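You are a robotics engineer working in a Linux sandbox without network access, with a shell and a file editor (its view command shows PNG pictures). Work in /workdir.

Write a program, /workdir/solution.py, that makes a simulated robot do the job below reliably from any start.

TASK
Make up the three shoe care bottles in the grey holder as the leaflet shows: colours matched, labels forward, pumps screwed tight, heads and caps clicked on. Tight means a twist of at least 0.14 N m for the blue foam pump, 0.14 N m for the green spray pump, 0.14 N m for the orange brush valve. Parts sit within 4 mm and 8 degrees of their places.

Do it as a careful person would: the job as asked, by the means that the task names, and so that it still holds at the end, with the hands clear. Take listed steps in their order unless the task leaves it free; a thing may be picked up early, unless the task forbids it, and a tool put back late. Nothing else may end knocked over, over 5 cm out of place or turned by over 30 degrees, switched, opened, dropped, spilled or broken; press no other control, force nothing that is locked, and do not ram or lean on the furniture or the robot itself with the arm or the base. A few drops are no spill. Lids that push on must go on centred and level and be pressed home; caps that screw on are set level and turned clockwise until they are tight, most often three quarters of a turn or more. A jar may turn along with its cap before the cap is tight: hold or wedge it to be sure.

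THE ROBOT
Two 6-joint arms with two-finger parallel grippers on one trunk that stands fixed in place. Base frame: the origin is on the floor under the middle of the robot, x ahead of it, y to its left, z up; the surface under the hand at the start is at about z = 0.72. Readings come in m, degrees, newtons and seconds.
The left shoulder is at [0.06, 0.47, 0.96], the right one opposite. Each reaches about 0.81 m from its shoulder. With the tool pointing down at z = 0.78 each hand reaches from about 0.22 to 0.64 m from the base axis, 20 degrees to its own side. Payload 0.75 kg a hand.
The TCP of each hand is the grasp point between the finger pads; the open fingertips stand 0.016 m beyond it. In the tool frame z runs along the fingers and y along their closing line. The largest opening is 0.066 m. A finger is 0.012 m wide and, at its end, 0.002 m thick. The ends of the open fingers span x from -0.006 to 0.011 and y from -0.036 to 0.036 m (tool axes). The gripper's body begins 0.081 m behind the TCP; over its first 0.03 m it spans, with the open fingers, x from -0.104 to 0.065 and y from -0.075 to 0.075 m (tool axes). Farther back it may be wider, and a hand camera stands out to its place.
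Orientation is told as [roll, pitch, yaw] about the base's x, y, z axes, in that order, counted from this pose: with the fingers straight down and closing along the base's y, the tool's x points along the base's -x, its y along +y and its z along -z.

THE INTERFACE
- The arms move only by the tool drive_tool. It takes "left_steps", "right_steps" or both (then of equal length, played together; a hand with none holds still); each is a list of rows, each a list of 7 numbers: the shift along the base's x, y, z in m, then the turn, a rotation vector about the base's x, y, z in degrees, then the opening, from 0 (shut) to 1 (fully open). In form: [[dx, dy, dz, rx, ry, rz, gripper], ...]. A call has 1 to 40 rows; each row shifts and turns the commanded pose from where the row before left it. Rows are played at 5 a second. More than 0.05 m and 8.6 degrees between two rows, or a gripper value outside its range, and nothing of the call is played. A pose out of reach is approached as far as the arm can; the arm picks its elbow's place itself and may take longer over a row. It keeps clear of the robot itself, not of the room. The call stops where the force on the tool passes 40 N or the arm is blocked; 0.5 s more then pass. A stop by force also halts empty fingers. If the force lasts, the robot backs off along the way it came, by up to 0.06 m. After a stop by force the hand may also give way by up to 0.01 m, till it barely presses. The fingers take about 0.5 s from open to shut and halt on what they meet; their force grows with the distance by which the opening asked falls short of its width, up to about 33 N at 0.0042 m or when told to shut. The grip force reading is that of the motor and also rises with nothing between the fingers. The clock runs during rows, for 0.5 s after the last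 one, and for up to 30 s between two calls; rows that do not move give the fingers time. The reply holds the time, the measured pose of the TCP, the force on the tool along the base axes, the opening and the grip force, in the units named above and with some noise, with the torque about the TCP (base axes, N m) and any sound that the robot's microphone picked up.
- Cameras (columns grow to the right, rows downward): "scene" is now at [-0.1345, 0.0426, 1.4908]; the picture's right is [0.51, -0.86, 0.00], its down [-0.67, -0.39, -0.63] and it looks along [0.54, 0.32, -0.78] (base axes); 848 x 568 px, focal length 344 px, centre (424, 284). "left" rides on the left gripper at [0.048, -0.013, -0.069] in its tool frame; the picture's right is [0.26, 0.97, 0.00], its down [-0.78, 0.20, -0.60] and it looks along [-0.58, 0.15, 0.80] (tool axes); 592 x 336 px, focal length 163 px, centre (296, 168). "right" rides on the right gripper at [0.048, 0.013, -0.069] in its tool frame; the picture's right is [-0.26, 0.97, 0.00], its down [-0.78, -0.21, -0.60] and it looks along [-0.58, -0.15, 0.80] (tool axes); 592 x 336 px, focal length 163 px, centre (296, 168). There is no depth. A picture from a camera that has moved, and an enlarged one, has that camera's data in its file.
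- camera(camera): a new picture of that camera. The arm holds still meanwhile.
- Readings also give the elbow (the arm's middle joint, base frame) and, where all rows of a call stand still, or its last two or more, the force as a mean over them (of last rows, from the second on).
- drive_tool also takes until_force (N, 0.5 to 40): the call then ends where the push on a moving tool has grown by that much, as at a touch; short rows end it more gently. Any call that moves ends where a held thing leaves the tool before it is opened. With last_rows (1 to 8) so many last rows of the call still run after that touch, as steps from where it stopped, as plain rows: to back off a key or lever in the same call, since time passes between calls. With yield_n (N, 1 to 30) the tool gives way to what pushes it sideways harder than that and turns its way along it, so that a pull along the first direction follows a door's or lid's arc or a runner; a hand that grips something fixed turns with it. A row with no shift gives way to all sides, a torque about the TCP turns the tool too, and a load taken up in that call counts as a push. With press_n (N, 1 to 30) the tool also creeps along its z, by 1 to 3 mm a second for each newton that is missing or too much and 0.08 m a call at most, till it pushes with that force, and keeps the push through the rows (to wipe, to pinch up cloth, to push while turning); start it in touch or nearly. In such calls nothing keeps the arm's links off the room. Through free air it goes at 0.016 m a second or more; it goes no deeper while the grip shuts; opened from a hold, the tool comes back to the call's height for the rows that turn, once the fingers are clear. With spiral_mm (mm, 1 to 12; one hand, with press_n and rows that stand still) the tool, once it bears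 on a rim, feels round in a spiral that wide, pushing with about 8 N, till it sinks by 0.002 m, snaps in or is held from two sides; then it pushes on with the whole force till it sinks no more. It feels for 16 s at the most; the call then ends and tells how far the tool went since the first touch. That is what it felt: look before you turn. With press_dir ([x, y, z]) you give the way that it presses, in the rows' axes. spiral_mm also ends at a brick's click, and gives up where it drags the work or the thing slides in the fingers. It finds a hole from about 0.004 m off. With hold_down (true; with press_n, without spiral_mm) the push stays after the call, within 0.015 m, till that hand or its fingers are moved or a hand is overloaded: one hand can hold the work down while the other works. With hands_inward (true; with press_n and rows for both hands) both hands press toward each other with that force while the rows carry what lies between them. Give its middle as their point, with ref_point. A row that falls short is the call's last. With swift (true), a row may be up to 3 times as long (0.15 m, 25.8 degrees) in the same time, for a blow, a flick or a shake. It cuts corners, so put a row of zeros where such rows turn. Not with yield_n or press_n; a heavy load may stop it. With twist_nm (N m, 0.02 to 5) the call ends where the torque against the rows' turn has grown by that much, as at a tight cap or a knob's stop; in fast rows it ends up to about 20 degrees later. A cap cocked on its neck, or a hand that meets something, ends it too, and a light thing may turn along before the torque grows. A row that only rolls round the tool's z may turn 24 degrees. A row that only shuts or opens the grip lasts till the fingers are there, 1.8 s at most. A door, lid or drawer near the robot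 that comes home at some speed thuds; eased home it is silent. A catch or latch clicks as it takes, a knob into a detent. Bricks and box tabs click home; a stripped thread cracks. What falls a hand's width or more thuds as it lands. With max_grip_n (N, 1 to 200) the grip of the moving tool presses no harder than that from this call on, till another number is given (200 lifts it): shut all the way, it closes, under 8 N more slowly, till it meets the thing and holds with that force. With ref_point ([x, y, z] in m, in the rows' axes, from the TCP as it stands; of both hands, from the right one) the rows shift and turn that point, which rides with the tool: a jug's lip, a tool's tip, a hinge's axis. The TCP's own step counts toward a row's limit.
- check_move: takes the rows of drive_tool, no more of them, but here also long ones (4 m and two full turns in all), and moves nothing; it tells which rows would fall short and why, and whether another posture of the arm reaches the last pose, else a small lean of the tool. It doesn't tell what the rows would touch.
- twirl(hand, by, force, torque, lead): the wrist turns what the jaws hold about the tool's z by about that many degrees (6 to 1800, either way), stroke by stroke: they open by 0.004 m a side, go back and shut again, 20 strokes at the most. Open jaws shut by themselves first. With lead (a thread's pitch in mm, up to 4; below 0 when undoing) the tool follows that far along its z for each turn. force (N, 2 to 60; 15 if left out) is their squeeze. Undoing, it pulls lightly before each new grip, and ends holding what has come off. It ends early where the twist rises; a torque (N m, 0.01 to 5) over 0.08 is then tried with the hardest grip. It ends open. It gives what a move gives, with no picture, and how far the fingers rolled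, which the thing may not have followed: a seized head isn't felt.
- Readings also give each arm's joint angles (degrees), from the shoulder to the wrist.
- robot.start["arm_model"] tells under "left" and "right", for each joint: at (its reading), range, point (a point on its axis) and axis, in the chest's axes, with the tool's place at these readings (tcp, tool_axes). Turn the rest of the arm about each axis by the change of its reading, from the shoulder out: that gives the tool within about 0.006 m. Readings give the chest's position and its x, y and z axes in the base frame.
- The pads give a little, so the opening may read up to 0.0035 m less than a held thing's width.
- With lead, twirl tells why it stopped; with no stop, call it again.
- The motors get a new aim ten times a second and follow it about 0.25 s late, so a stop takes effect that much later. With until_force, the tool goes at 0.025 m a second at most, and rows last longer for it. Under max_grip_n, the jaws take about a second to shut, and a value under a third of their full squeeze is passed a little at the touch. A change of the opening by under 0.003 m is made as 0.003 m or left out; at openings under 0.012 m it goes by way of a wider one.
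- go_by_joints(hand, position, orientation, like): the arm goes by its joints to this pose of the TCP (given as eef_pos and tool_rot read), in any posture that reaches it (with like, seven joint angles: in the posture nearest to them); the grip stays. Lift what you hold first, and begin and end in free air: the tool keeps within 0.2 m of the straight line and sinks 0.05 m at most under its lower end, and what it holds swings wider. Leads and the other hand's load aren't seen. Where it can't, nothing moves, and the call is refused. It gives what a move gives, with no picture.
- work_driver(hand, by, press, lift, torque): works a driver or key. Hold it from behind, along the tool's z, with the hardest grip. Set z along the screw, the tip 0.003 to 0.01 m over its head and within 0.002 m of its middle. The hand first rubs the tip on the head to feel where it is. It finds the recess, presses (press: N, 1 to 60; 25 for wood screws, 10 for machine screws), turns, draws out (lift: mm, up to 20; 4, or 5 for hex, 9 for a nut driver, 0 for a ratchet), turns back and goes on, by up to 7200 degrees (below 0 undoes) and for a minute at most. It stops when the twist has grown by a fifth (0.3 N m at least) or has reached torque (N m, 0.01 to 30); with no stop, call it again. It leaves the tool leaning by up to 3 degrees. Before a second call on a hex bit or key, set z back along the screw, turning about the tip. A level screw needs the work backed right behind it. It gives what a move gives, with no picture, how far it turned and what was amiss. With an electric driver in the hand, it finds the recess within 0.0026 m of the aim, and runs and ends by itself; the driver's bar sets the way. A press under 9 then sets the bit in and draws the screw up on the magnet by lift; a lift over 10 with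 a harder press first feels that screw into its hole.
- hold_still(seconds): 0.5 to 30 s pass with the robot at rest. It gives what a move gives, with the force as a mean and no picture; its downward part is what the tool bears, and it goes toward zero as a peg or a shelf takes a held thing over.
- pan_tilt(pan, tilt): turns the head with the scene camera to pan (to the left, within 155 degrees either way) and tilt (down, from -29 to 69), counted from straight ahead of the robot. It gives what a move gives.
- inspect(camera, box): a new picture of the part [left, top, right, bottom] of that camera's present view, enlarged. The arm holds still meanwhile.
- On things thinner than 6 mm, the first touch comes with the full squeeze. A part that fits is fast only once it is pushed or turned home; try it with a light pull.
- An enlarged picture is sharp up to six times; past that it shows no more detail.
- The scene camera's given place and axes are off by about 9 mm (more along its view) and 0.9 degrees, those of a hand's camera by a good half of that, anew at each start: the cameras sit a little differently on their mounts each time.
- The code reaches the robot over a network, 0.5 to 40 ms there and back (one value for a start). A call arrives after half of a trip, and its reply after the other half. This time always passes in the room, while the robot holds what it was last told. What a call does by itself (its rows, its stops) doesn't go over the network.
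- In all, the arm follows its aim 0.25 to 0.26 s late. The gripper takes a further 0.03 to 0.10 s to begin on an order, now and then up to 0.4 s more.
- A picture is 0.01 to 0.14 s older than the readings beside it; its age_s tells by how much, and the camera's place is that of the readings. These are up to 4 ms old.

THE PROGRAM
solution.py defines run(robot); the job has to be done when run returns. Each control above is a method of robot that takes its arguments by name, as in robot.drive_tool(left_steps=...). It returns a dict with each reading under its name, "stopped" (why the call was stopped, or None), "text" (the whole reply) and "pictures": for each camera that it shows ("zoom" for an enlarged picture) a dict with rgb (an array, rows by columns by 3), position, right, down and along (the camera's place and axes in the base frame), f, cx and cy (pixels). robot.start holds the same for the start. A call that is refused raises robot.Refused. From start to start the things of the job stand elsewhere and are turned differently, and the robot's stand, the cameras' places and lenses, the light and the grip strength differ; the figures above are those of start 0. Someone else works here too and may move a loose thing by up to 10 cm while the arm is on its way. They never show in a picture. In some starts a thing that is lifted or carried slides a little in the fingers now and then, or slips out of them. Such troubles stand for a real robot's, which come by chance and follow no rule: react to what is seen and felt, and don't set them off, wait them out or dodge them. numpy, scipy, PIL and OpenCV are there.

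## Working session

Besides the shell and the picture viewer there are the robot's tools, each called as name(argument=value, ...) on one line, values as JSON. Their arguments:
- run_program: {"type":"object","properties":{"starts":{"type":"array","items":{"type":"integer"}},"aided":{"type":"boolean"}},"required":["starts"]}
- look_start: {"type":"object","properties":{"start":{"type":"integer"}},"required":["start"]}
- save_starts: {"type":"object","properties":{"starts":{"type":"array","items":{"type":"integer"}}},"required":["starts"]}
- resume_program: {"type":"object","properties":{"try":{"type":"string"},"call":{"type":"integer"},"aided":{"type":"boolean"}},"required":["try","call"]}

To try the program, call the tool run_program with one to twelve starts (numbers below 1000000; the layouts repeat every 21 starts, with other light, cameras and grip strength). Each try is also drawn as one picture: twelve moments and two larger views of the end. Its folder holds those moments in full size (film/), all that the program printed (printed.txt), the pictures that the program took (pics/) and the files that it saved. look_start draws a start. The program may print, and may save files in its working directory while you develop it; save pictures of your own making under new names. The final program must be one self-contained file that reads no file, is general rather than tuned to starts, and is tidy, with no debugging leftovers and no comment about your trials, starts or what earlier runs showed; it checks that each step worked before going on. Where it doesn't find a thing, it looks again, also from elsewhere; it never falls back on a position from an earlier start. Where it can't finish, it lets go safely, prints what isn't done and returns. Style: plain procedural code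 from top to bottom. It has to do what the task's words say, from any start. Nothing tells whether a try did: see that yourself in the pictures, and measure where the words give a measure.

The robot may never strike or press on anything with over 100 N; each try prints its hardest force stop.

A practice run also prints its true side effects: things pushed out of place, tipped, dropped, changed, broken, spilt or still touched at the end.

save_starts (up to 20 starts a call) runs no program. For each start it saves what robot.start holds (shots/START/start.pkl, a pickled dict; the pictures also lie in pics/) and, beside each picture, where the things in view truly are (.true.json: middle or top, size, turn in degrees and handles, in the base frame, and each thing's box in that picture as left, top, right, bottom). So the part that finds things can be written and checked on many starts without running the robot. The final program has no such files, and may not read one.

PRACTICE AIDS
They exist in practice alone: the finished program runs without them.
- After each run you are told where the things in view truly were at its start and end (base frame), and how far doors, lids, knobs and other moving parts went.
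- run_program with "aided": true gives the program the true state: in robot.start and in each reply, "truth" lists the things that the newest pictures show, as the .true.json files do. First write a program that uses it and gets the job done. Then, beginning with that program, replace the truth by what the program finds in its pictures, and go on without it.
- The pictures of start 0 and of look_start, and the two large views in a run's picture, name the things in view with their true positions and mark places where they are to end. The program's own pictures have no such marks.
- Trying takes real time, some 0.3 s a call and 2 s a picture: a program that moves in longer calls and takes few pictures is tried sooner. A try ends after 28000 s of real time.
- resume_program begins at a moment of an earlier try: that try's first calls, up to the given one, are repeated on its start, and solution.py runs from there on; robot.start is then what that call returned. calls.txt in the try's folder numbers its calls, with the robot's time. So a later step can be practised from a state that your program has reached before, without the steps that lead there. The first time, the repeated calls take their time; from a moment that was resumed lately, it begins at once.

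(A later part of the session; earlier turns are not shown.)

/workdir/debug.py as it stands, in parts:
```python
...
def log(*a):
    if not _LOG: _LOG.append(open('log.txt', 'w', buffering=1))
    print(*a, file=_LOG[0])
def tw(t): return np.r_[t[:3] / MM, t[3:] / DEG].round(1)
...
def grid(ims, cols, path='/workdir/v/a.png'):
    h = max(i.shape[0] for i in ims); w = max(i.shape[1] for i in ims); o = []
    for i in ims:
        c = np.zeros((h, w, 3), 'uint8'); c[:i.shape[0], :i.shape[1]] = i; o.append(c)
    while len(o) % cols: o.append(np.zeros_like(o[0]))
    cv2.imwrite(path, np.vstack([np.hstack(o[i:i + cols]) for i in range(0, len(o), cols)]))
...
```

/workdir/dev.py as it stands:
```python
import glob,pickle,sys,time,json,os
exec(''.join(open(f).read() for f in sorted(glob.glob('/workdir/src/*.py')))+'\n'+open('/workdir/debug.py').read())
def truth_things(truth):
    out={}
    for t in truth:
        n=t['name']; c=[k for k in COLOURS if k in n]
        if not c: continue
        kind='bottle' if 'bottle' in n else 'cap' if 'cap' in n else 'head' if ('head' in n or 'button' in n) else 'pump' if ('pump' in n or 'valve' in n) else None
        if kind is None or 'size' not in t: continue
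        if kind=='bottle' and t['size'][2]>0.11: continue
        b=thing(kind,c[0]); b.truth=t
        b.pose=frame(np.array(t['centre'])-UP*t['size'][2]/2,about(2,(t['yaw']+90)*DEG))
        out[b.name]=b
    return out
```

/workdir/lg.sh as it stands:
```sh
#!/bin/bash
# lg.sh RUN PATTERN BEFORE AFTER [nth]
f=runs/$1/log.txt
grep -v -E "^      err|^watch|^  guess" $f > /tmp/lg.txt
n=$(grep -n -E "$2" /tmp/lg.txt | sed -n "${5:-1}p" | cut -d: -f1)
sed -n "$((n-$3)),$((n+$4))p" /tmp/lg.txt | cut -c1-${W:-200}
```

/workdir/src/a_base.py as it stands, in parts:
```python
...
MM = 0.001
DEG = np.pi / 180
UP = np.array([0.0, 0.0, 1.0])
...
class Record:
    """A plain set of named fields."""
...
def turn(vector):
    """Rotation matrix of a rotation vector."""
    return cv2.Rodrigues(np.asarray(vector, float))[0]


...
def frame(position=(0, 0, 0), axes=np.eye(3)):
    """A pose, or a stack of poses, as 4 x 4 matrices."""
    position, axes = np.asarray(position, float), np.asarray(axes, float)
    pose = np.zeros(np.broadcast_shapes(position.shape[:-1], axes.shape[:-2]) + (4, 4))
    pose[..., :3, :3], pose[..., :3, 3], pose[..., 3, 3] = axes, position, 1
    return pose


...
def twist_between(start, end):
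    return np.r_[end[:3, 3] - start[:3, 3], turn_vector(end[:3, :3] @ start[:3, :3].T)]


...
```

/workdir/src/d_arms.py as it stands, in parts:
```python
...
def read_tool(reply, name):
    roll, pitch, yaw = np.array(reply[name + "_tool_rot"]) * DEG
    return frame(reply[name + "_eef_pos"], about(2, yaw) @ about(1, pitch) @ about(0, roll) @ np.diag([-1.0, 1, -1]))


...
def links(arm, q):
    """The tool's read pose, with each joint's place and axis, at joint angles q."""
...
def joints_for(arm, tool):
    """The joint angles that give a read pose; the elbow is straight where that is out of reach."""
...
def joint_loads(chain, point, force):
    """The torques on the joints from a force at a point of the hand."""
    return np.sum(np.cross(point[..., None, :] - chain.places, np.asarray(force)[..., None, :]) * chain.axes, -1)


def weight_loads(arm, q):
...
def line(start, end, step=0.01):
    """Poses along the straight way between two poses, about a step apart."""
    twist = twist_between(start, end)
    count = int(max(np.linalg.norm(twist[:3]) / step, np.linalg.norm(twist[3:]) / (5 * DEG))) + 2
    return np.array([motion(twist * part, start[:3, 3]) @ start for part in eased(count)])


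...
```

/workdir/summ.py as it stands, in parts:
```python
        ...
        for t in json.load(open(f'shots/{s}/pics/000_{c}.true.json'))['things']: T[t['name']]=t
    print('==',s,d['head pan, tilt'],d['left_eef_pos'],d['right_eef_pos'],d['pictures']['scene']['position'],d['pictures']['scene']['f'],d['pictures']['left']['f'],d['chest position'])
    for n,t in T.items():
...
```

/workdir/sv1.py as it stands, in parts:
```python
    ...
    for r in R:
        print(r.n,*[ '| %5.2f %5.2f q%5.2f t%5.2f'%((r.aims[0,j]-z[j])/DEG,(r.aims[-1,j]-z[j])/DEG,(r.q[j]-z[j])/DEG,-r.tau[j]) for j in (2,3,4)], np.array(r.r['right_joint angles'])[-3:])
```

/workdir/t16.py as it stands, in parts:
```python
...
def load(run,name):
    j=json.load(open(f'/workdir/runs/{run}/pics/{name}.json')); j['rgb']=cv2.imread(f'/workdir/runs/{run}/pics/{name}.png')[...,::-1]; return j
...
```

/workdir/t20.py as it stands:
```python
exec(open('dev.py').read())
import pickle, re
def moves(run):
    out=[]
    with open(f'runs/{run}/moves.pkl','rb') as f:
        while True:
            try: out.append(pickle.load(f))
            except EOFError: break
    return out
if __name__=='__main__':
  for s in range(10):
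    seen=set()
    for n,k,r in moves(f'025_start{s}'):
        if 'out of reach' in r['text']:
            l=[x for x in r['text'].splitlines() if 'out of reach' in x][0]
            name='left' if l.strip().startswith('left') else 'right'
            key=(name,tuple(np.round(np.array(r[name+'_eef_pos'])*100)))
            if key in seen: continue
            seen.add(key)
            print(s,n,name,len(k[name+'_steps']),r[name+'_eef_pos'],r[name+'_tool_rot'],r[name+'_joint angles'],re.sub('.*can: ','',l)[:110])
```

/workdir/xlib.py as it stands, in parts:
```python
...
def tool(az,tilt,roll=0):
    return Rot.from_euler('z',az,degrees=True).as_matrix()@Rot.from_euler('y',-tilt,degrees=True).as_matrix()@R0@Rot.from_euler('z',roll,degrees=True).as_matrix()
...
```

View /workdir/v/a.png

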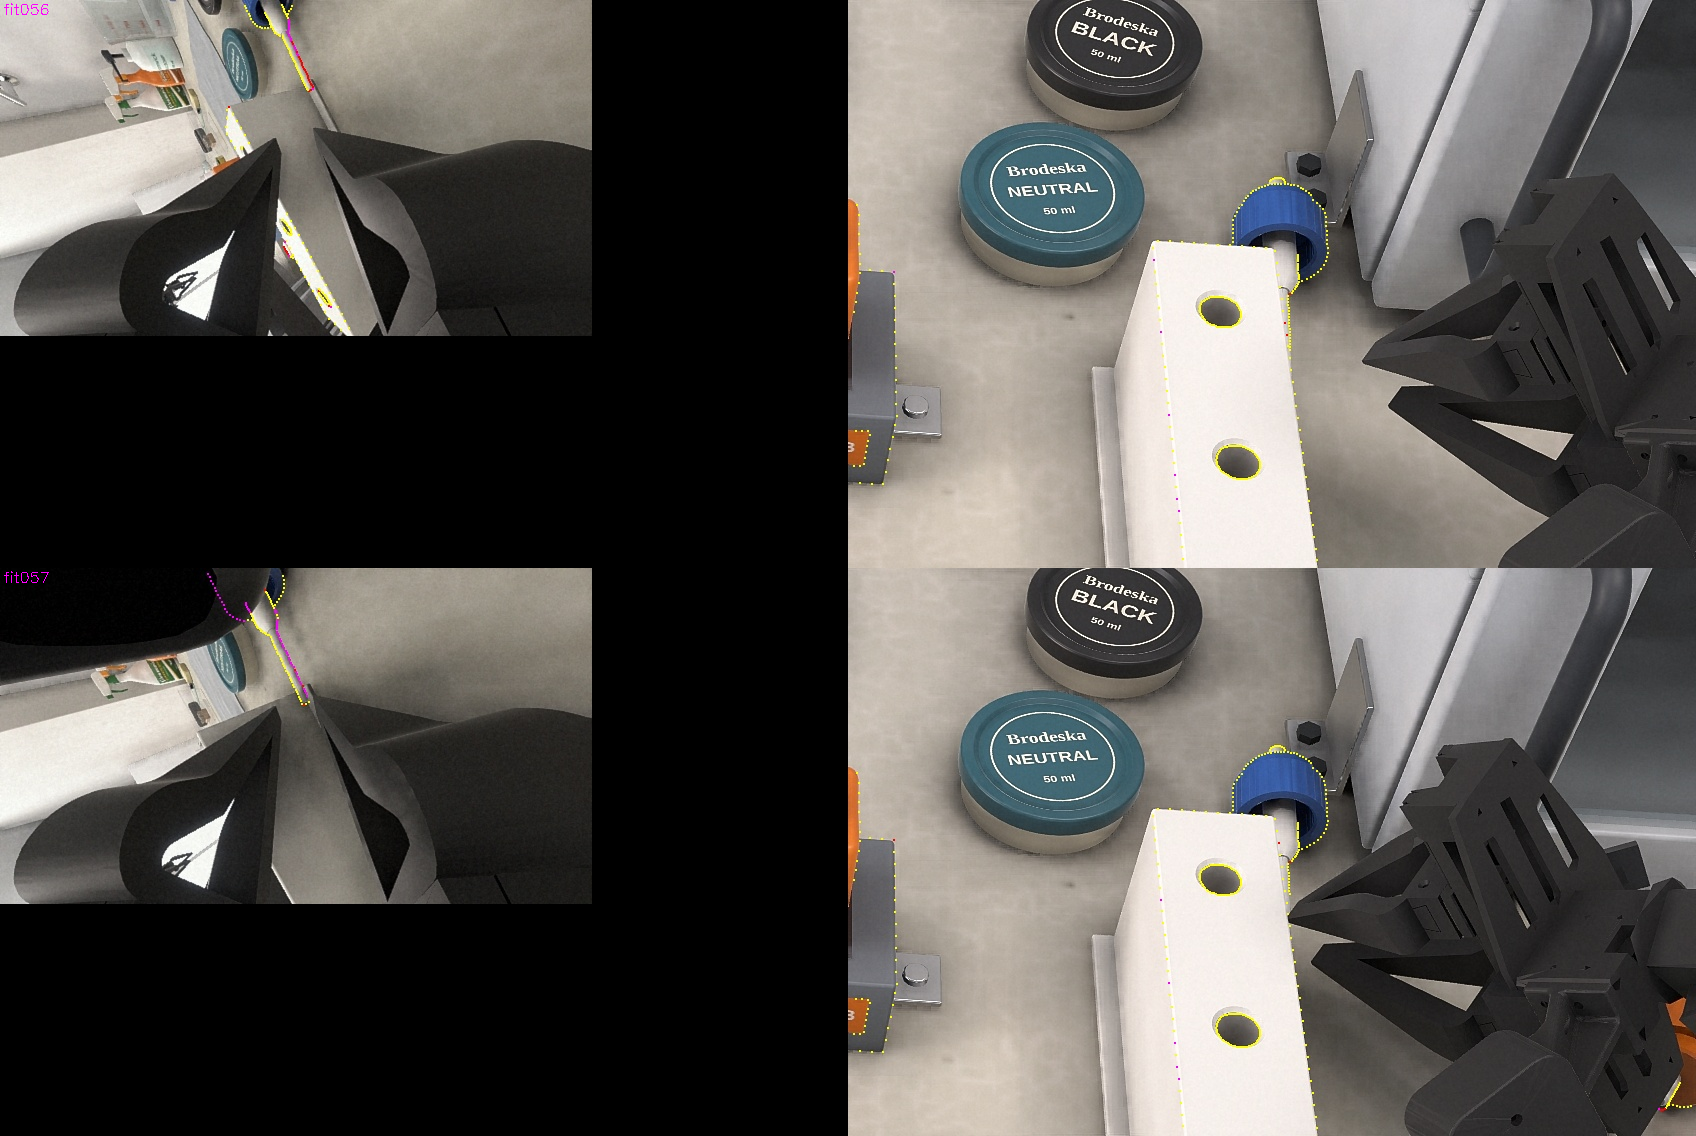

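```bash
cd /workdir && cat > plot.py <<'EOF'
import cv2, numpy as np
def scatter(x,y,c=None,ylim=None,title='',w=270,h=230):
    im=np.full((h,w,3),255,'uint8'); x=np.asarray(x,float); y=np.asarray(y,float)
    x0,x1=x.min(),x.max()+1e-9; y0,y1=ylim or (y.min(),y.max()+1e-9)
    yy=int(h-1-(0-y0)/(y1-y0)*(h-1)); cv2.line(im,(0,yy),(w,yy),(180,180,180))
    for i in range(len(x)):
        cv2.circle(im,(int((x[i]-x0)/(x1-x0)*(w-1)),int(h-1-(y[i]-y0)/(y1-y0)*(h-1))),1,(0,0,0) if c is None else (0,0,255) if c[i]>0 else (255,0,0) if c[i]<0 else (0,160,0),-1)
    cv2.putText(im,f'{title} x {x0:.2f}..{x1:.2f} y {y0:.1f}..{y1:.1f}',(2,12),0,0.38,(0,0,0)); cv2.rectangle(im,(0,0),(w-1,h-1),(0,0,0)); return im
EOF
cat > t27.py <<'EOF'
exec(open('dev.py').read())
from plot import scatter
out=pickle.load(open('servo2.pkl','rb'))
E=np.vstack([o[3] for o in out]);OK=np.vstack([o[4] for o in out]);SG=np.vstack([o[5] for o in out]);MV=np.vstack([o[6] for o in out]);TAU=np.vstack([o[7] for o in out]);Q=np.vstack([o[8] for o in out])
ims=[]
for name,X in (('logmv',np.log10(np.abs(MV)/DEG+1e-3)),('tau',TAU),('q',Q/DEG),('i',np.arange(len(E))[:,None]+0*E)):
  for j in range(6):
    m=OK[:,j]; ims.append(scatter(X[m,j],E[m,j]/DEG,SG[m,j],(-1.2,1.2),f'j{j} {name}'))
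grid(ims,6)
EOF
OMP_NUM_THREADS=1 python3 t27.py
```

```text
(no output)
```

View /workdir/v/a.png

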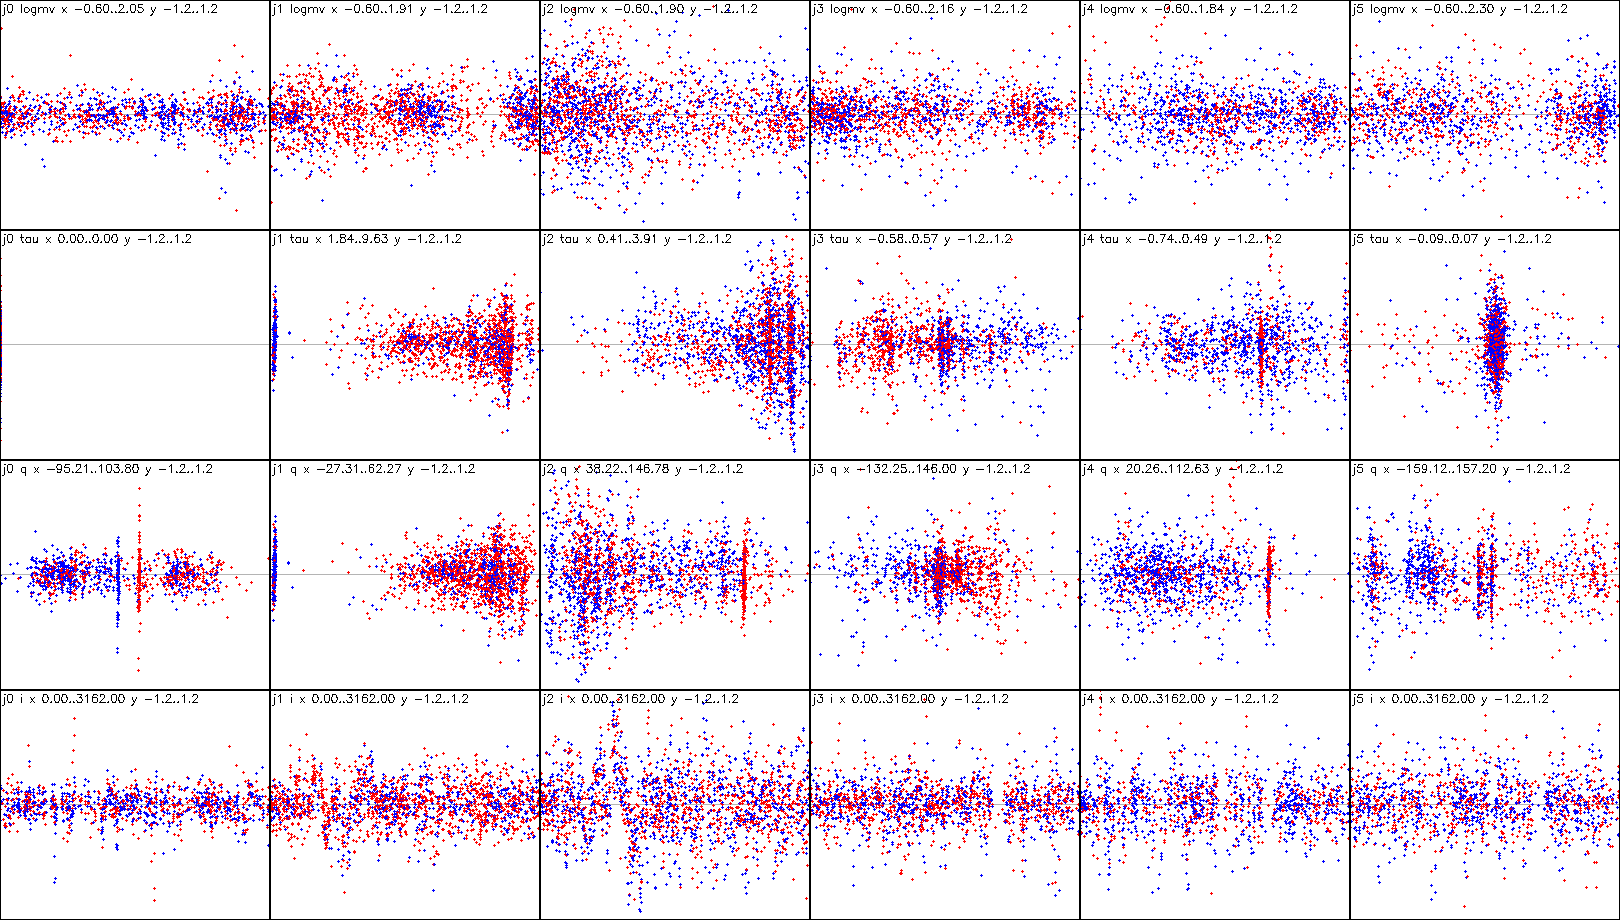

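```bash
cd /workdir && sed -n 30,33p runs/025_start4/calls.txt | cut -c1-400; cat > t28.py <<'EOF'
exec(open('dev.py').read())
from plot import scatter
out=pickle.load(open('servo2.pkl','rb'))
arms={n:Record(name=n,side=s,shoulder=np.array([0.06,0.47*s,0.96]),load=None) for n,s in (('left',1),('right',-1))}
ims=[]
for k,v,x,e,ok,sg,mv,tau,q in out:
    if len(v)<200: continue
    a=arms[k[1]]; e=e*ok
    t=np.array([tw(twist_between(links(a,qq-ee).tool,links(a,qq).tool)) for qq,ee in zip(q,e)])
    good=ok[:,:3].all(1)
    rest=np.where(q[:,1]<-20*DEG,1,-1)
    for j in range(6): ims.append(scatter(np.arange(len(t))[good],t[good,j],rest[good],(-5,5) if j<3 else (-1,1),f'{k[0]} c{j}'))
grid(ims,6)
EOF
OMP_NUM_THREADS=1 python3 t28.py
```

```text
30 76.1 s camera
31 89.9 s drive_tool
32 89.9 s camera
33 90.0 s inspect
```

View /workdir/v/a.png

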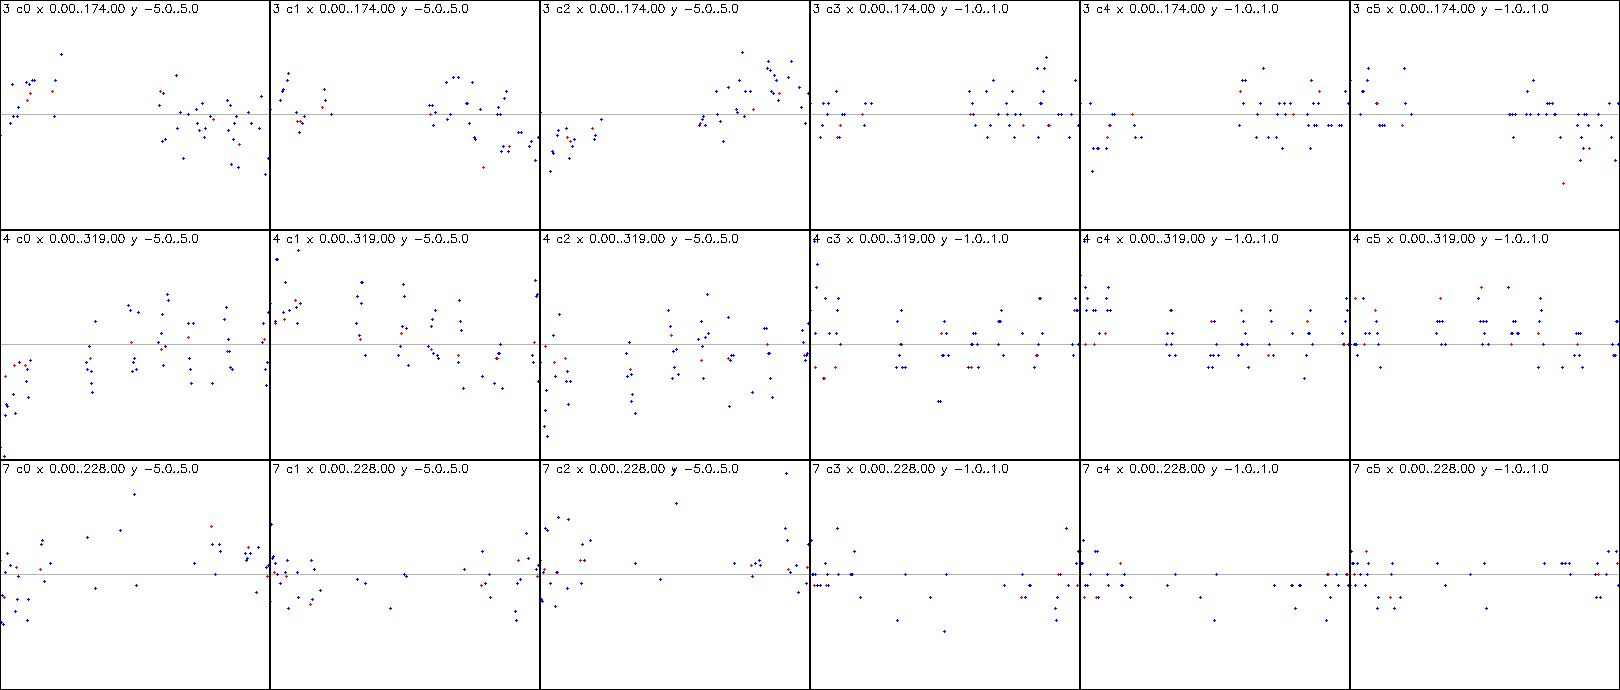

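```bash
cd /workdir && cat > t29.py <<'EOF'
exec(open('dev.py').read())
data=pickle.load(open('servo.pkl','rb'))
arms={n:Record(name=n,side=s,shoulder=np.array([0.06,0.47*s,0.96]),load=None) for n,s in (('left',1),('right',-1))}
for d in data:
    a=arms[d.name]; d.q=joints_for(a,d.T); d.q0=joints_for(a,d.prev); d.use=False
    if d.bad or d.opt or len(d.P)<5: continue
    qc=joints_for(a,d.P[-4:])
    if np.abs(qc[2]-qc[0]).max()>1e-5 or np.abs(qc[3]-qc[2]).max()<1e-5 or np.abs(d.F).max()>3.5: continue
    d.use=True; d.lead=qc[2]-qc[3]; d.tau=weight_loads(a,d.q); c=links(a,d.q)
    d.bottle=abs(d.w-0.0417)<0.0012 and d.g>15
    d.tb=joint_loads(c,d.T[:3,3],-1.2*UP)*d.bottle
    d.tau=d.tau+d.tb
    w=c.places[3]
    d.hz=np.sum(np.cross(c.tool[:3,2],-UP)*c.axes,-1); d.hx=np.sum(np.cross(c.tool[:3,0],-UP)*c.axes,-1); d.hy=np.sum(np.cross(c.tool[:3,1],-UP)*c.axes,-1)*a.side
    d.J=np.c_[np.cross(c.axes,c.tool[:3,3]-c.places),c.axes@c.tool[:3,:3]].T
    d.sg=np.sign(d.lead)*(np.abs(d.lead)>0.04*DEG); d.mv=d.q-d.q0; d.ok=d.sg*d.mv>0.2*DEG
def feats(d,rich):
    F=[];N=[]
    def add(j,v,n): F.append(np.eye(6)[j]*v); N.append(f'{n}{j}')
    for j in range(6):
        add(j,-d.sg[j],'fr')
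        if j: add(j,d.tau[j],'sag'); add(j,-d.sg[j]*abs(d.tau[j]),'lf')
    if rich:
        for j in range(1,6):
            add(j,d.hx[j],'hx'); add(j,d.hy[j],'hy')
        for j in (1,2): add(j,d.hz[j],'hz'); add(j,d.tb[j],'tb'); add(j,np.sin(d.q[1]+d.q[2]),'s12'); add(j,np.cos(d.q[1]+d.q[2]),'c12')
        add(1,np.cos(d.q[1]),'c1')
        for j in range(6): add(j,d.sg[j]*(abs(d.mv[j])<1.5*DEG),'small'); add(j,1,'const')
        add(0,-d.sg[0]*abs(d.tau[1]),'lf01')
    return np.array(F).T*DEG,N
def runf(rich,walk,rwalk,noise,theta=None,show=False):
    n=feats(next(d for d in data if d.use),rich)[0].shape[1]
    x=np.zeros(6+n); S=np.diag(np.r_[np.zeros(6),np.full(n,1.0)]**2)
    if theta is not None: x[6:]=theta; S*=0
    ll=0;cnt=0; res=[]
    for name in arms:
      key=None
      for d in data:
        if d.name!=name: continue
        if key!=(d.s,d.seg):
            key=(d.s,d.seg); x[:6]=0; S[:6]=0; S[:,:6]=0; S[:6,:6]=np.diag(np.r_[np.full(3,12*MM),np.full(3,1.5*DEG)]**2); age=0
        S[:6,:6]+=np.diag(np.r_[np.full(3,walk*MM),np.full(3,rwalk*DEG)]**2)
        if not d.use or not d.ok.any(): continue
        P=d.P[-2]; qc=joints_for(arms[name],frame(P[:3,3]+x[:3],P[:3,:3]@turn(x[3:6])))
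        F,N=feats(d,rich); H=np.c_[np.linalg.inv(d.J),F][d.ok]
        e=(d.q-qc-F@x[6:])[d.ok]; R=np.diag((noise*DEG)[d.ok]**2)
        C=H@S@H.T+R; m=e@np.linalg.solve(C,e)/len(e)
        if age>3: ll+=0.5*(4+len(e))*np.log(1+m*len(e)/4)+0.5*np.linalg.slogdet(C/DEG**2)[1]; cnt+=len(e); ee=np.full(6,np.nan); ee[d.ok]=e; res.append((ee,d.J@np.nan_to_num(ee),np.abs(d.mv).max()))
        C=H@S@H.T+R*max(1,m/2); K=S@H.T@np.linalg.inv(C); x=x+K@e; S=S-K@H@S; age+=1
    E=np.array([r[0] for r in res]); Cc=np.array([np.linalg.norm(r[1][:3]) for r in res]); big=np.array([r[2] for r in res])>3*DEG
    print(rich,walk,rwalk,'nll %.3f'%(ll/cnt),'sd',1.48*np.nanmedian(np.abs(E),0)/DEG,'cart big',np.percentile(Cc[big],(50,90))/MM,'small',np.percentile(Cc[~big],(50,90))/MM)
    if show: print(' '.join(f'{a}={b:.3f}({c:.3f})' for a,b,c in zip(N,x[6:],np.sqrt(np.diag(S))[6:])))
    return x[6:]
if __name__=='__main__':
    nz=np.array([.07,.09,.12,.12,.18,.14])
    th=runf(0,0.2,0.02,nz,show=True)
    for w,r in ((0.1,0.02),(0.2,0.02),(0.35,0.02),(0.2,0.05),(0.35,0.06)): runf(0,w,r,nz,th)
    th=runf(1,0.2,0.03,nz,show=True); runf(1,0.2,0.03,nz,th)
EOF
OMP_NUM_THREADS=1 python3 t29.py; python3 - <<'EOF'
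import re,numpy as np,glob
big=[];small=[]
for f in glob.glob('/workdir/runs/025_start*/log.txt'):
    L=open(f).read().splitlines()
    for a,b in zip(L,L[1:]):
        if b.startswith('      err') and 'reach' not in a:
            n=int(a.split()[3]); v=np.array(re.findall(r'\[([^]]*)\]',b)[2].split(),float)
            (small if n==4 else big).append(np.linalg.norm(v))
print('present: big',np.percentile(big,(50,90)),'small',np.percentile(small,(50,90)))
EOF
```

```text
0 0.2 0.02 nll -0.916 sd [0.13 0.19 0.29 0.19 0.24 0.26] cart big [1.51 3.02] small [1.37 3.72]
fr0=0.240(0.002) fr1=0.150(0.008) sag1=0.177(0.001) lf1=0.085(0.001) fr2=0.426(0.018) sag2=0.170(0.002) lf2=-0.034(0.006) fr3=0.083(0.005) sag3=0.723(0.024) lf3=0.081(0.025) fr4=0.121(0.009) sag4=0.473(0.029) lf4=-0.096(0.041) fr5=0.220(0.005) sag5=0.950(0.341) lf5=-0.128(0.349)
0 0.1 0.02 nll -0.895 sd [0.13 0.18 0.28 0.19 0.23 0.26] cart big [1.49 2.97] small [1.37 3.78]
0 0.2 0.02 nll -0.923 sd [0.13 0.19 0.29 0.18 0.24 0.26] cart big [1.49 2.99] small [1.39 3.73]
0 0.35 0.02 nll -0.925 sd [0.14 0.2 0.29 0.19 0.25 0.26] cart big [1.55 3.12] small [1.49 3.84]
0 0.2 0.05 nll -0.917 sd [0.13 0.19 0.29 0.2 0.24 0.27] cart big [1.51 2.99] small [1.41 3.74]
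0 0.35 0.06 nll -0.904 sd [0.14 0.2 0.3 0.2 0.24 0.27] cart big [1.54 3.16] small [1.52 3.86]
1 0.2 0.03 nll -0.920 sd [0.13 0.2 0.29 0.19 0.24 0.26] cart big [1.52 3.06] small [1.4 3.72]
fr0=0.275(0.008) fr1=0.125(0.010) sag1=0.176(0.003) lf1=0.089(0.002) fr2=0.439(0.018) sag2=0.232(0.273) lf2=-0.037(0.006) fr3=0.109(0.006) sag3=0.765(0.030) lf3=0.097(0.026) fr4=0.112(0.009) sag4=0.570(0.036) lf4=-0.041(0.042) fr5=0.238(0.006) sag5=0.010(0.996) lf5=-0.026(0.363) hx1=-0.013(0.009) hy1=0.010(0.007) hx2=0.044(0.027) hy2=-0.018(0.009) hx3=0.050(0.013) hy3=-0.006(0.008) hx4=0.017(0.015) hy4=0.012(0.014) hx5=-0.111(0.095) hy5=-0.010(0.015) hz1=0.008(0.016) tb1=0.085(0.024) s121=-0.162(0.080) c121=0.171(0.053) hz2=-0.054(0.173) tb2=0.104(0.280) s122=0.050(0.907) c122=-0.328(0.061) c11=0.108(0.048) small0=-0.002(0.005) const0=0.008(0.004) small1=0.012(0.006) const1=0.097(0.085) small2=0.026(0.007) const2=-0.346(0.098) small3=0.064(0.007) const3=0.010(0.005) small4=0.045(0.015) const4=0.019(0.010) small5=0.058(0.010) const5=0.059(0.168) lf010=-0.006(0.001)
1 0.2 0.03 nll -0.938 sd [0.13 0.19 0.28 0.18 0.23 0.26] cart big [1.47 2.97] small [1.37 3.65]
present: big [2.21359436 4.75499737] small [1.62634487 3.90410033]
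```

```bash
cd /workdir && sed -i 's/R=np.diag((noise\*DEG)\[d.ok\]\*\*2)/R=np.diag((noise*DEG)[d.ok]**2)+H[:,:6]*np.repeat([CW[0]*MM,CW[1]*DEG],3)**2@H[:,:6].T/; s/^def feats/CW=[0,0]\ndef feats/' t29.py && cat > t30.py <<'EOF'
exec(open('t29.py').read().replace("__name__=='__main__'","False"))
nz=np.array([.07,.09,.12,.12,.18,.14])
th=runf(0,0.2,0.02,nz)
for cw,k in (((0,0),1.3),((0.5,0),1),((0.5,0.1),1),((0.8,0.1),0.8),((0.8,0.15),0.5),((0.3,0.05),1.1)):
    CW[:]=cw; print(cw,k,end=' '); runf(0,0.2,0.02,nz*k,th)
EOF
OMP_NUM_THREADS=1 python3 t30.py
```

```text
0 0.2 0.02 nll -0.916 sd [0.13 0.19 0.29 0.19 0.24 0.26] cart big [1.51 3.02] small [1.37 3.72]
(0, 0) 1.3 0 0.2 0.02 nll -0.924 sd [0.13 0.19 0.28 0.18 0.24 0.26] cart big [1.48 2.97] small [1.38 3.74]
(0.5, 0) 1 0 0.2 0.02 nll -0.987 sd [0.13 0.19 0.27 0.18 0.23 0.26] cart big [1.45 2.94] small [1.32 3.71]
(0.5, 0.1) 1 0 0.2 0.02 nll -0.983 sd [0.13 0.18 0.27 0.18 0.23 0.26] cart big [1.43 2.95] small [1.34 3.71]
(0.8, 0.1) 0.8 0 0.2 0.02 nll -0.968 sd [0.13 0.18 0.27 0.18 0.23 0.26] cart big [1.45 2.94] small [1.31 3.79]
(0.8, 0.15) 0.5 0 0.2 0.02 nll -0.936 sd [0.13 0.18 0.28 0.18 0.23 0.26] cart big [1.45 2.97] small [1.31 3.8]
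(0.3, 0.05) 1.1 0 0.2 0.02 nll -0.981 sd [0.13 0.19 0.28 0.18 0.24 0.26] cart big [1.45 2.95] small [1.37 3.71]
```

```bash
cd /workdir && cat > t31.py <<'EOF'
exec(open('t29.py').read().replace("__name__=='__main__'","False"))
v=[d for d in data if d.s==4 and d.name=='left' and d.seg==5]
o=[x for x in pickle.load(open('servo2.pkl','rb')) if x[0]==(4,'left',5)][0][2]
k=[i for i,d in enumerate(v) if len(d.P)==5 and d.use]
i0=k[len(k)//2]
base=None
for d in v[i0:i0+34]:
    a=arms[d.name]; qc=joints_for(a,frame(d.P[-2:,:3,3]+o[:3],d.P[-2:,:3,:3]@turn(o[3:6])))+o[6:12]*weight_loads(a,d.q)
    if base is None: base=d.q
    print(d.n,len(d.P)-1,' | '.join('%5.2f %5.2f %5.2f'%((qc[0,j]-base[j])/DEG,(qc[1,j]-base[j])/DEG,(d.q[j]-base[j])/DEG) for j in range(6)))
print(base/DEG)
EOF
OMP_NUM_THREADS=1 python3 t31.py
```

```text
1211 4  0.03  0.03  0.00 | -0.01 -0.01  0.00 |  0.20 -0.17  0.00 | -0.02 -0.19  0.00 |  0.24  0.24  0.00 |  0.29  0.29  0.00
1215 7  0.30  0.05  0.07 |  2.26  1.42  0.87 | -1.40 -1.05 -0.91 | -0.54 -0.37 -0.38 |  0.83  0.76  0.33 |  0.80  0.44  0.30
1218 7  0.02  0.09  0.03 | -1.41 -0.58 -0.44 | -2.68 -2.29 -2.18 | -0.68 -0.51 -0.76 |  3.30  3.22  2.71 |  0.97  0.61  0.84
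1221 7  0.38  0.13  0.08 |  0.85  0.02  0.18 |  0.03 -0.36 -0.47 | -0.55 -0.73 -0.51 |  0.44  0.52  0.47 |  0.69  1.05  0.72
1225 7  0.40  0.15  0.13 |  2.16  1.33  0.76 | -1.34 -0.99 -0.80 | -1.04 -0.87 -0.93 |  0.79  0.73  0.72 |  1.50  1.15  0.95
1228 7  0.09  0.16  0.07 | -1.64 -0.82 -0.90 | -2.42 -2.01 -1.64 | -1.31 -1.14 -0.82 |  3.55  3.46  3.03 |  1.69  1.34  0.91
1233 35 -7.65 -7.40 -7.21 | -14.88 -14.27 -14.40 | 55.00 54.75 54.64 | 61.01 60.86 60.89 | 16.87 16.80 16.65 | -131.43 -131.09 -131.41
1238 7 -7.70 -7.45 -7.46 | -9.96 -10.58 -10.44 | 54.01 54.26 54.48 | 63.32 63.16 63.40 | 15.46 15.54 15.44 | -134.65 -134.31 -134.66
1240 7 -7.05 -7.30 -7.30 | -8.18 -8.71 -8.88 | 53.56 53.84 53.76 | 65.10 64.95 65.02 | 14.51 14.58 14.80 | -136.72 -136.37 -136.82
1241 4 -7.37 -7.37 -7.30 | -8.90 -8.90 -8.88 | 53.69 53.69 53.64 | 64.85 64.85 64.59 | 14.91 14.91 14.91 | -136.47 -136.47 -136.38
1242 4 -7.37 -7.37 -7.31 | -8.90 -8.90 -8.88 | 53.69 53.69 53.63 | 64.85 64.85 64.66 | 14.91 14.91 15.00 | -136.47 -136.47 -136.41
1243 11 -14.25 -14.00 -13.75 | -17.57 -17.06 -17.11 | 55.86 55.55 55.68 | 55.31 55.47 55.46 | 21.11 21.04 20.68 | -130.60 -130.95 -131.04
1248 29 56.45 56.20 56.22 | -74.41 -74.16 -73.93 | 61.90 61.48 61.42 | -1.61 -1.44 -1.41 | 54.27 54.20 54.40 | 11.35 11.00 10.64
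1256 29 -13.28 -13.03 -13.20 | -16.65 -17.17 -17.22 | 54.17 54.49 54.81 | 52.95 52.79 53.40 | 20.52 20.59 20.38 | -127.60 -127.26 -128.30
1258 8 -8.62 -8.86 -8.77 | -11.96 -12.47 -12.81 | 53.30 53.61 54.10 | 57.54 57.39 57.91 | 16.69 16.76 16.63 | -129.72 -129.41 -130.18
1260 4 -9.19 -9.02 -8.76 | -12.54 -12.54 -12.80 | 53.54 53.54 53.89 | 57.20 57.20 57.25 | 16.83 16.83 16.85 | -129.05 -129.05 -129.30
1261 4 -9.37 -9.13 -9.06 | -11.75 -12.28 -12.39 | 52.87 53.18 53.31 | 56.96 56.96 57.27 | 16.91 16.92 16.66 | -128.78 -128.78 -129.35
1262 4 -8.81 -9.05 -9.04 | -12.96 -12.43 -12.44 | 53.75 53.43 53.78 | 56.98 56.98 57.32 | 16.81 16.81 16.54 | -128.83 -128.83 -129.39
1263 8 -6.36 -6.63 -6.69 | -8.56 -9.15 -9.25 | 52.34 52.62 52.67 | 61.30 61.17 61.14 | 14.59 14.65 14.84 | -132.17 -131.95 -132.07
1264 4 -6.63 -6.63 -6.67 | -9.15 -9.15 -9.23 | 52.62 52.62 52.58 | 61.17 61.17 60.95 | 14.66 14.66 14.83 | -131.95 -131.95 -131.80
1265 9 -6.96 -6.73 -6.67 | -16.19 -15.60 -15.43 | 53.75 53.45 53.47 | 56.22 56.35 56.70 | 17.68 17.61 17.28 | -124.76 -124.98 -125.23
1268 36 -0.25 -0.53 -0.45 |  0.83  0.04  0.37 | -4.49 -4.07 -4.74 |  2.75  2.61  2.62 |  6.07  6.14  6.19 | -2.42 -2.20 -2.23
1274 7 -0.76 -0.57 -0.68 |  1.25  0.49  0.74 | -1.52 -1.92 -2.01 |  2.26  2.40  2.48 |  3.23  3.30  3.28 | -2.62 -2.39 -3.04
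1275 4 -0.22 -0.47 -0.45 |  0.49  0.49  0.77 | -2.40 -2.14 -2.16 |  2.45  2.45  2.76 |  3.30  3.30  3.01 | -2.66 -2.66 -2.71
1276 4 -0.78 -0.54 -0.57 |  0.51  0.51  0.68 | -2.45 -2.13 -1.64 |  2.59  2.59  2.63 |  3.16  3.16  2.37 | -2.51 -2.51 -2.71
1277 4 -0.55 -0.55 -0.55 | -0.49  0.24  0.36 | -2.26 -1.84 -1.68 |  2.93  2.79  2.79 |  2.84  2.82  2.83 | -2.50 -2.51 -2.74
1278 4 -0.53 -0.53 -0.60 |  1.14  0.45  0.41 | -2.60 -2.24 -2.34 |  2.73  2.73  3.04 |  3.06  3.07  3.27 | -2.54 -2.54 -3.11
1279 4 -0.58 -0.58 -0.56 |  1.53  0.73  0.48 | -2.85 -2.49 -2.32 |  2.62  2.77  3.10 |  3.30  3.31  3.38 | -2.68 -2.68 -2.98
1280 4 -0.54 -0.54 -0.57 |  1.79  0.94  0.96 | -3.09 -2.72 -2.90 |  2.36  2.51  2.58 |  3.36  3.37  3.65 | -2.62 -2.62 -2.93
1284 7 -0.24 -0.47 -0.46 |  2.73  1.90  1.43 | -1.75 -2.14 -2.32 |  2.62  2.47  2.80 |  1.82  1.90  1.70 | -2.48 -2.49 -2.77
1287 7 -0.52 -0.46 -0.50 | -0.80  0.03  0.16 | -4.01 -3.61 -3.56 |  2.20  2.36  2.16 |  4.36  4.28  3.89 | -1.85 -2.04 -2.10
1290 7 -0.11 -0.34 -0.34 |  1.44  0.61  0.68 | -1.36 -1.75 -1.37 |  1.59  1.74  1.73 |  1.84  1.93  1.56 | -1.79 -1.71 -2.02
1291 4 -0.33 -0.33 -0.33 | -0.38  0.43  0.58 | -1.59 -1.57 -1.53 |  1.95  1.80  1.61 |  1.67  1.66  1.61 | -1.63 -1.63 -1.37
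1292 4 -0.32 -0.32 -0.34 | -0.51  0.34  0.31 | -1.22 -1.51 -1.13 |  1.93  1.76  1.90 |  1.72  1.71  1.39 | -1.38 -1.38 -1.56
[-48.41 48.17 58.99 1.51 30.95 -2.94]
```

```bash
cd /workdir && cat > t32.py <<'EOF'
exec(open('t20.py').read().replace("__name__=='__main__'","False"))
arms={n:Record(name=n,side=s,shoulder=np.array([0.06,0.47*s,0.96]),load=None) for n,s in (('left',1),('right',-1))}
M=moves('025_start4'); D=[];C=[]
for n,k,r in M:
    for name,a in arms.items():
        T=read_tool(r,name); q=joints_for(a,T); j=np.array(r[name+'_joint angles'])[[0,1,3,4,5,6]]*DEG
        sg=np.array([-a.side*1.0 if False else 1,1,1,1,1,1])
        if name=='left': j=j*[-1,1,1,-1,1,-1]
        D.append((q-j)/DEG); C.append(tw(twist_between(links(a,j).tool,T)))
        if name=='left' and 1274<=n<=1280: print(n,q/DEG,j/DEG,r['left_eef_pos'],r['left_tool_rot'])
D=np.array(D);C=np.array(C); print(D.mean(0),D.std(0),C.mean(0),C.std(0))
print(np.array([r['right_eef_pos']+r['right_tool_rot']+r['right_joint angles'] for n,k,r in M if 1274<=n<=1284])*([1000]*3+[1]*10))
EOF
OMP_NUM_THREADS=1 python3 t32.py
```

```text
1274 [-49.09 48.91 56.97 3.99 34.23 -5.98] [-49.1 49.1 56.8 4 34.3 -5.9] [0.5128, -0.0406, 0.8766] [0.0, -40.0, -45.6]
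1275 [-48.86 48.94 56.82 4.27 33.96 -5.65] [-48.8 49.1 56.7 4.2 34 -5.5] [0.5161, -0.0394, 0.878] [0.6, -40.4, -46.1]
1276 [-48.98 48.85 57.35 4.14 33.32 -5.65] [-49 49 57.1 4.2 33.5 -5.6] [0.5145, -0.0404, 0.8767] [0.4, -40.6, -46.1]
1277 [-48.96 48.54 57.31 4.3 33.79 -5.68] [-49 48.7 57 4.5 33.9 -5.8] [0.5146, -0.0395, 0.8797] [0.6, -40.5, -46.2]
1278 [-49.01 48.58 56.64 4.55 34.23 -6.05] [-49 48.7 56.4 4.4 34.3 -5.8] [0.5156, -0.0406, 0.8831] [0.6, -40.7, -46.0]
1279 [-48.97 48.66 56.66 4.61 34.33 -5.92] [-49 48.8 56.4 4.6 34.4 -5.9] [0.5157, -0.0399, 0.8818] [0.8, -40.5, -46.2]
1280 [-48.98 49.14 56.08 4.09 34.6 -5.87] [-49 49.2 56 4.1 34.6 -5.8] [0.5155, -0.0413, 0.8796] [0.2, -40.3, -45.7]
[-0 -0.12 0.13 0.01 -0.01 -0.02] [0.04 0.05 0.09 0.08 0.08 0.09] [-0.32 0.02 0.38 -0 -0.01 0.01] [0.29 0.34 0.38 0.07 0.07 0.07]
[[487.3 -189.1 854.8 -31.7 -15.5 118 28.3 23.5 0 106.5 37.7 21.5 -117.2]
 [487.3 -189.1 854.8 -31.7 -15.5 118 28.3 23.5 0 106.5 37.7 21.5 -117.2]
 [487.4 -189.2 854.6 -31.7 -15.5 118 28.3 23.5 0 106.5 37.7 21.5 -117.2]
 [487.4 -189.2 854.7 -31.7 -15.5 118 28.3 23.5 0 106.5 37.7 21.5 -117.2]
 [487.5 -189.2 854.7 -31.7 -15.5 118 28.3 23.5 0 106.5 37.6 21.5 -117.2]
 [487.5 -189.3 854.7 -31.7 -15.5 118 28.3 23.5 0 106.5 37.6 21.5 -117.2]
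 [487.5 -189.3 854.8 -31.7 -15.5 118 28.3 23.5 0 106.5 37.6 21.5 -117.2]
 [487.6 -189.4 854.8 -31.8 -15.5 118 28.3 23.5 0 106.5 37.6 21.4 -117.2]]
```

```bash
cd /workdir && ./lg.sh 025_start4 "^END" 16 0 | cut -c1-260; cat runs/025_start4/printed.txt | tail -5; ./lg.sh 025_start6 "SEATED orange head" 22 0 | grep -v FIT; ./lg.sh 025_start7 "SEATED blue head" 14 0 | grep -v FIT
```

```text
FIT 313 l[0 -0 -0 0 0 0] r[0 0.1 -0 0 0 0]  Ho:31/71 R:57/64 bB:7/14 gB:18/24 oB:44/52 bP:24/24 gP:29/34 oP:168/187 bH:17/17 gH:22/22 oH:66/68
line up 0.2 13.5 0.62 True
TRUTH lined oH[-0.5 0.2 0.5] true[1 -76 147] yaw-8.0 tilt0 mine tilt0.6
  #1719 2715.3 l  7 [509.3 -47.7 872.5] w19.7 g 31.9 F [-0.6 -0.1 3] T [0 0.03 0.01]  
FIT 314 l[0 0.2 -0.2 -0 0 0] r[-0.2 0.1 -0 0 -0 0]  Ho:36/72 R:63/65 bB:6/14 gB:19/25 oB:42/52 bP:21/24 gP:24/33 oP:136/152 bH:10/10 gH:15/16 oH:60/62
lowered 3 0.52 8.6 0.71 True
  #1722 2717.9 l  7 [509.7 -47.9 893.1] w19.7 g 31.6 F [0.9 -1.8 -0.5] T [0.01 -0.05 -0.02]  
FIT 315 l[-0.1 -0.2 0 0 -0 0] r[0.2 0.1 0.2 -0 0 0]  Ho:34/57 R:63/64 bB:7/14 gB:16/21 oB:44/50 bP:21/24 gP:26/32 oP:172/200 bH:37/38 gH:63/63 oH:67/75 gC:3/3
TROUBLE the orange head would not go home
  #1725 2721.7 l 20 [513.7 -52.2 870.4] w19.7 g 31.6 F [0.3 0 3.8] T [-0.04 -0.05 0.01] {'until_force': 12} stopped in row 6 (left hand): the force on the tool changed by as much as was asked; the com
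  #1726 2723.0 l  4 [513.5 -52 870.4] w19.7 g 32.1 F [-0.2 0.8 1.9] T [-0.04 -0.07 -0.03]  
  #1727 2724.6 l  4 [513.3 -52 870.3] w41.5 g 0.2 F [0.5 -0.7 -0.5] T [-0.03 -0.02 -0.01]  
  #1728 2727.3 l 11 [481.2 -17.3 912.8] w41.5 g 0.1 F [-0.4 -0.4 -0.2] T [-0.06 -0.03 0.03]  
  #1729 2734.1 l 31 [265.3 494.8 1029.3] w41.5 g 0.1 F [0.3 0.6 0.4] T [0.01 -0.02 -0.04]  
  #1730 2742.7 r 45 [283.9 -492.7 1025.2] w66.1 g 0.1 F [-0.3 0.4 -1.4] T [-0.01 -0.01 -0.03]  
  #1731 2744.2 r 45 [279 -505.7 1031.4] w66.1 g 0.0 F [0.3 0 0.2] T [0.03 0.02 0.03]  
END ['orange head', 'blue cap', 'green cap', 'orange cap'] 2744.2
Setback: the orange head would not go home.
Setback: the orange head would not go home.
Setback: the orange head would not go home.
Setback: the orange head would not go home.
Not done: orange head, blue cap, green cap, orange cap.
  #1107 1791.7 r  4 [514.1 -62.9 879.8] w20.0 g 32.8 F [-2.1 -1.9 -0.2] T [0.01 0.03 0]  
  #1108 1793.0 r  4 [515.7 -62.4 879.1] w20.0 g 32.9 F [0.7 0.6 -0.6] T [-0.02 0.01 -0.03]  
line up 0.51 15.3 0.19 True
TRUTH lined oH[-0.2 0.1 0.1] true[0 -75 149] yaw93.0 tilt0 mine tilt0.2
  #1112 1795.7 r  8 [518 -62.3 870.6] w20.0 g 32.4 F [1.6 2.1 3.9] T [0 0.05 0]  
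lowered 3 0.51 7.1 0.61 True
  #1115 1797.5 r  4 [516.3 -62.2 870] w20.0 g 33.0 F [0.3 0.6 6.9] T [0 -0.04 0]  
press 4 1.44 7.0 False
  #1116 1798.8 r  4 [516.4 -62.1 870] w20.0 g 32.9 F [-1 0.1 8.9] T [0 0.02 -0.02]  
press 6 1.34 7.0 False
  #1117 1800.1 r  4 [516.6 -62.2 869.7] w20.0 g 33.0 F [-1.7 -0.1 10.7] T [0.07 -0.04 -0.01]  
press 8 1.17 6.7 False
  #1118 1801.4 r  4 [516.5 -62.3 869] w20.0 g 32.7 F [-1.3 0.5 12.1] T [0.1 -0.09 -0.01]  
press 10 1.42 6.0 False
  #1119 1802.7 r  4 [516.1 -63.2 863.9] w20.0 g 32.7 F [1.9 4.3 12.5] T [0.04 -0.01 0]   heard: snap
press 12 2.22 0.8 True
  #1120 1804.0 r  4 [516.3 -63.1 863.9] w20.0 g 33.3 F [-0.9 0.1 0.1] T [0.01 0.02 -0.02]  
  #1121 1805.5 r  4 [516.9 -63.5 864.2] w41.9 g 0.0 F [-1.3 -1.1 -0.3] T [0.01 0.02 -0.02]  
  #1122 1808.2 r 11 [504.1 -80.8 924.4] w41.9 g 0.1 F [2.1 2 -0.1] T [0 0.02 0.02]  
SEATED orange head True 1.0 0.23 1.3 0.05
line up 0.7 14.2 0.7 True
TRUTH lined bH[-0.8 0.3 0.1] true[0 75 146] yaw-142.0 tilt1 mine tilt0.7
  #896 1418.8 l  7 [456 150.9 872.7] w19.7 g 32.5 F [-1.2 0.6 2] T [-0.03 0.01 0]  
lowered 3 0.2 7.2 0.48 True
  #900 1421.0 l  4 [456.1 152.6 871.9] w19.7 g 32.9 F [0.9 -0.7 6.9] T [-0.08 0.03 -0.03]  
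press 4 1.8 6.4 False
  #901 1422.3 l  4 [455.8 153.7 868.5] w19.7 g 33.5 F [1.7 -0.1 8] T [-0.06 0.04 -0.02]   heard: snap
press 6 3.02 3.0 True
  #902 1423.6 l  4 [457.6 153.1 868.8] w19.7 g 32.7 F [0 -0.4 -2.3] T [0.02 0 -0.04]  
  #903 1425.2 l  4 [456.6 153.1 868.8] w41.8 g 0.1 F [-1.8 0.7 0] T [0 0 0.01]  
  #904 1428.0 l 11 [458.7 184.9 925.7] w41.8 g 0.3 F [0.1 0.7 0.5] T [-0.02 0.01 -0.01]  
SEATED blue head True 0.95 0.04 2.7 0.71
```

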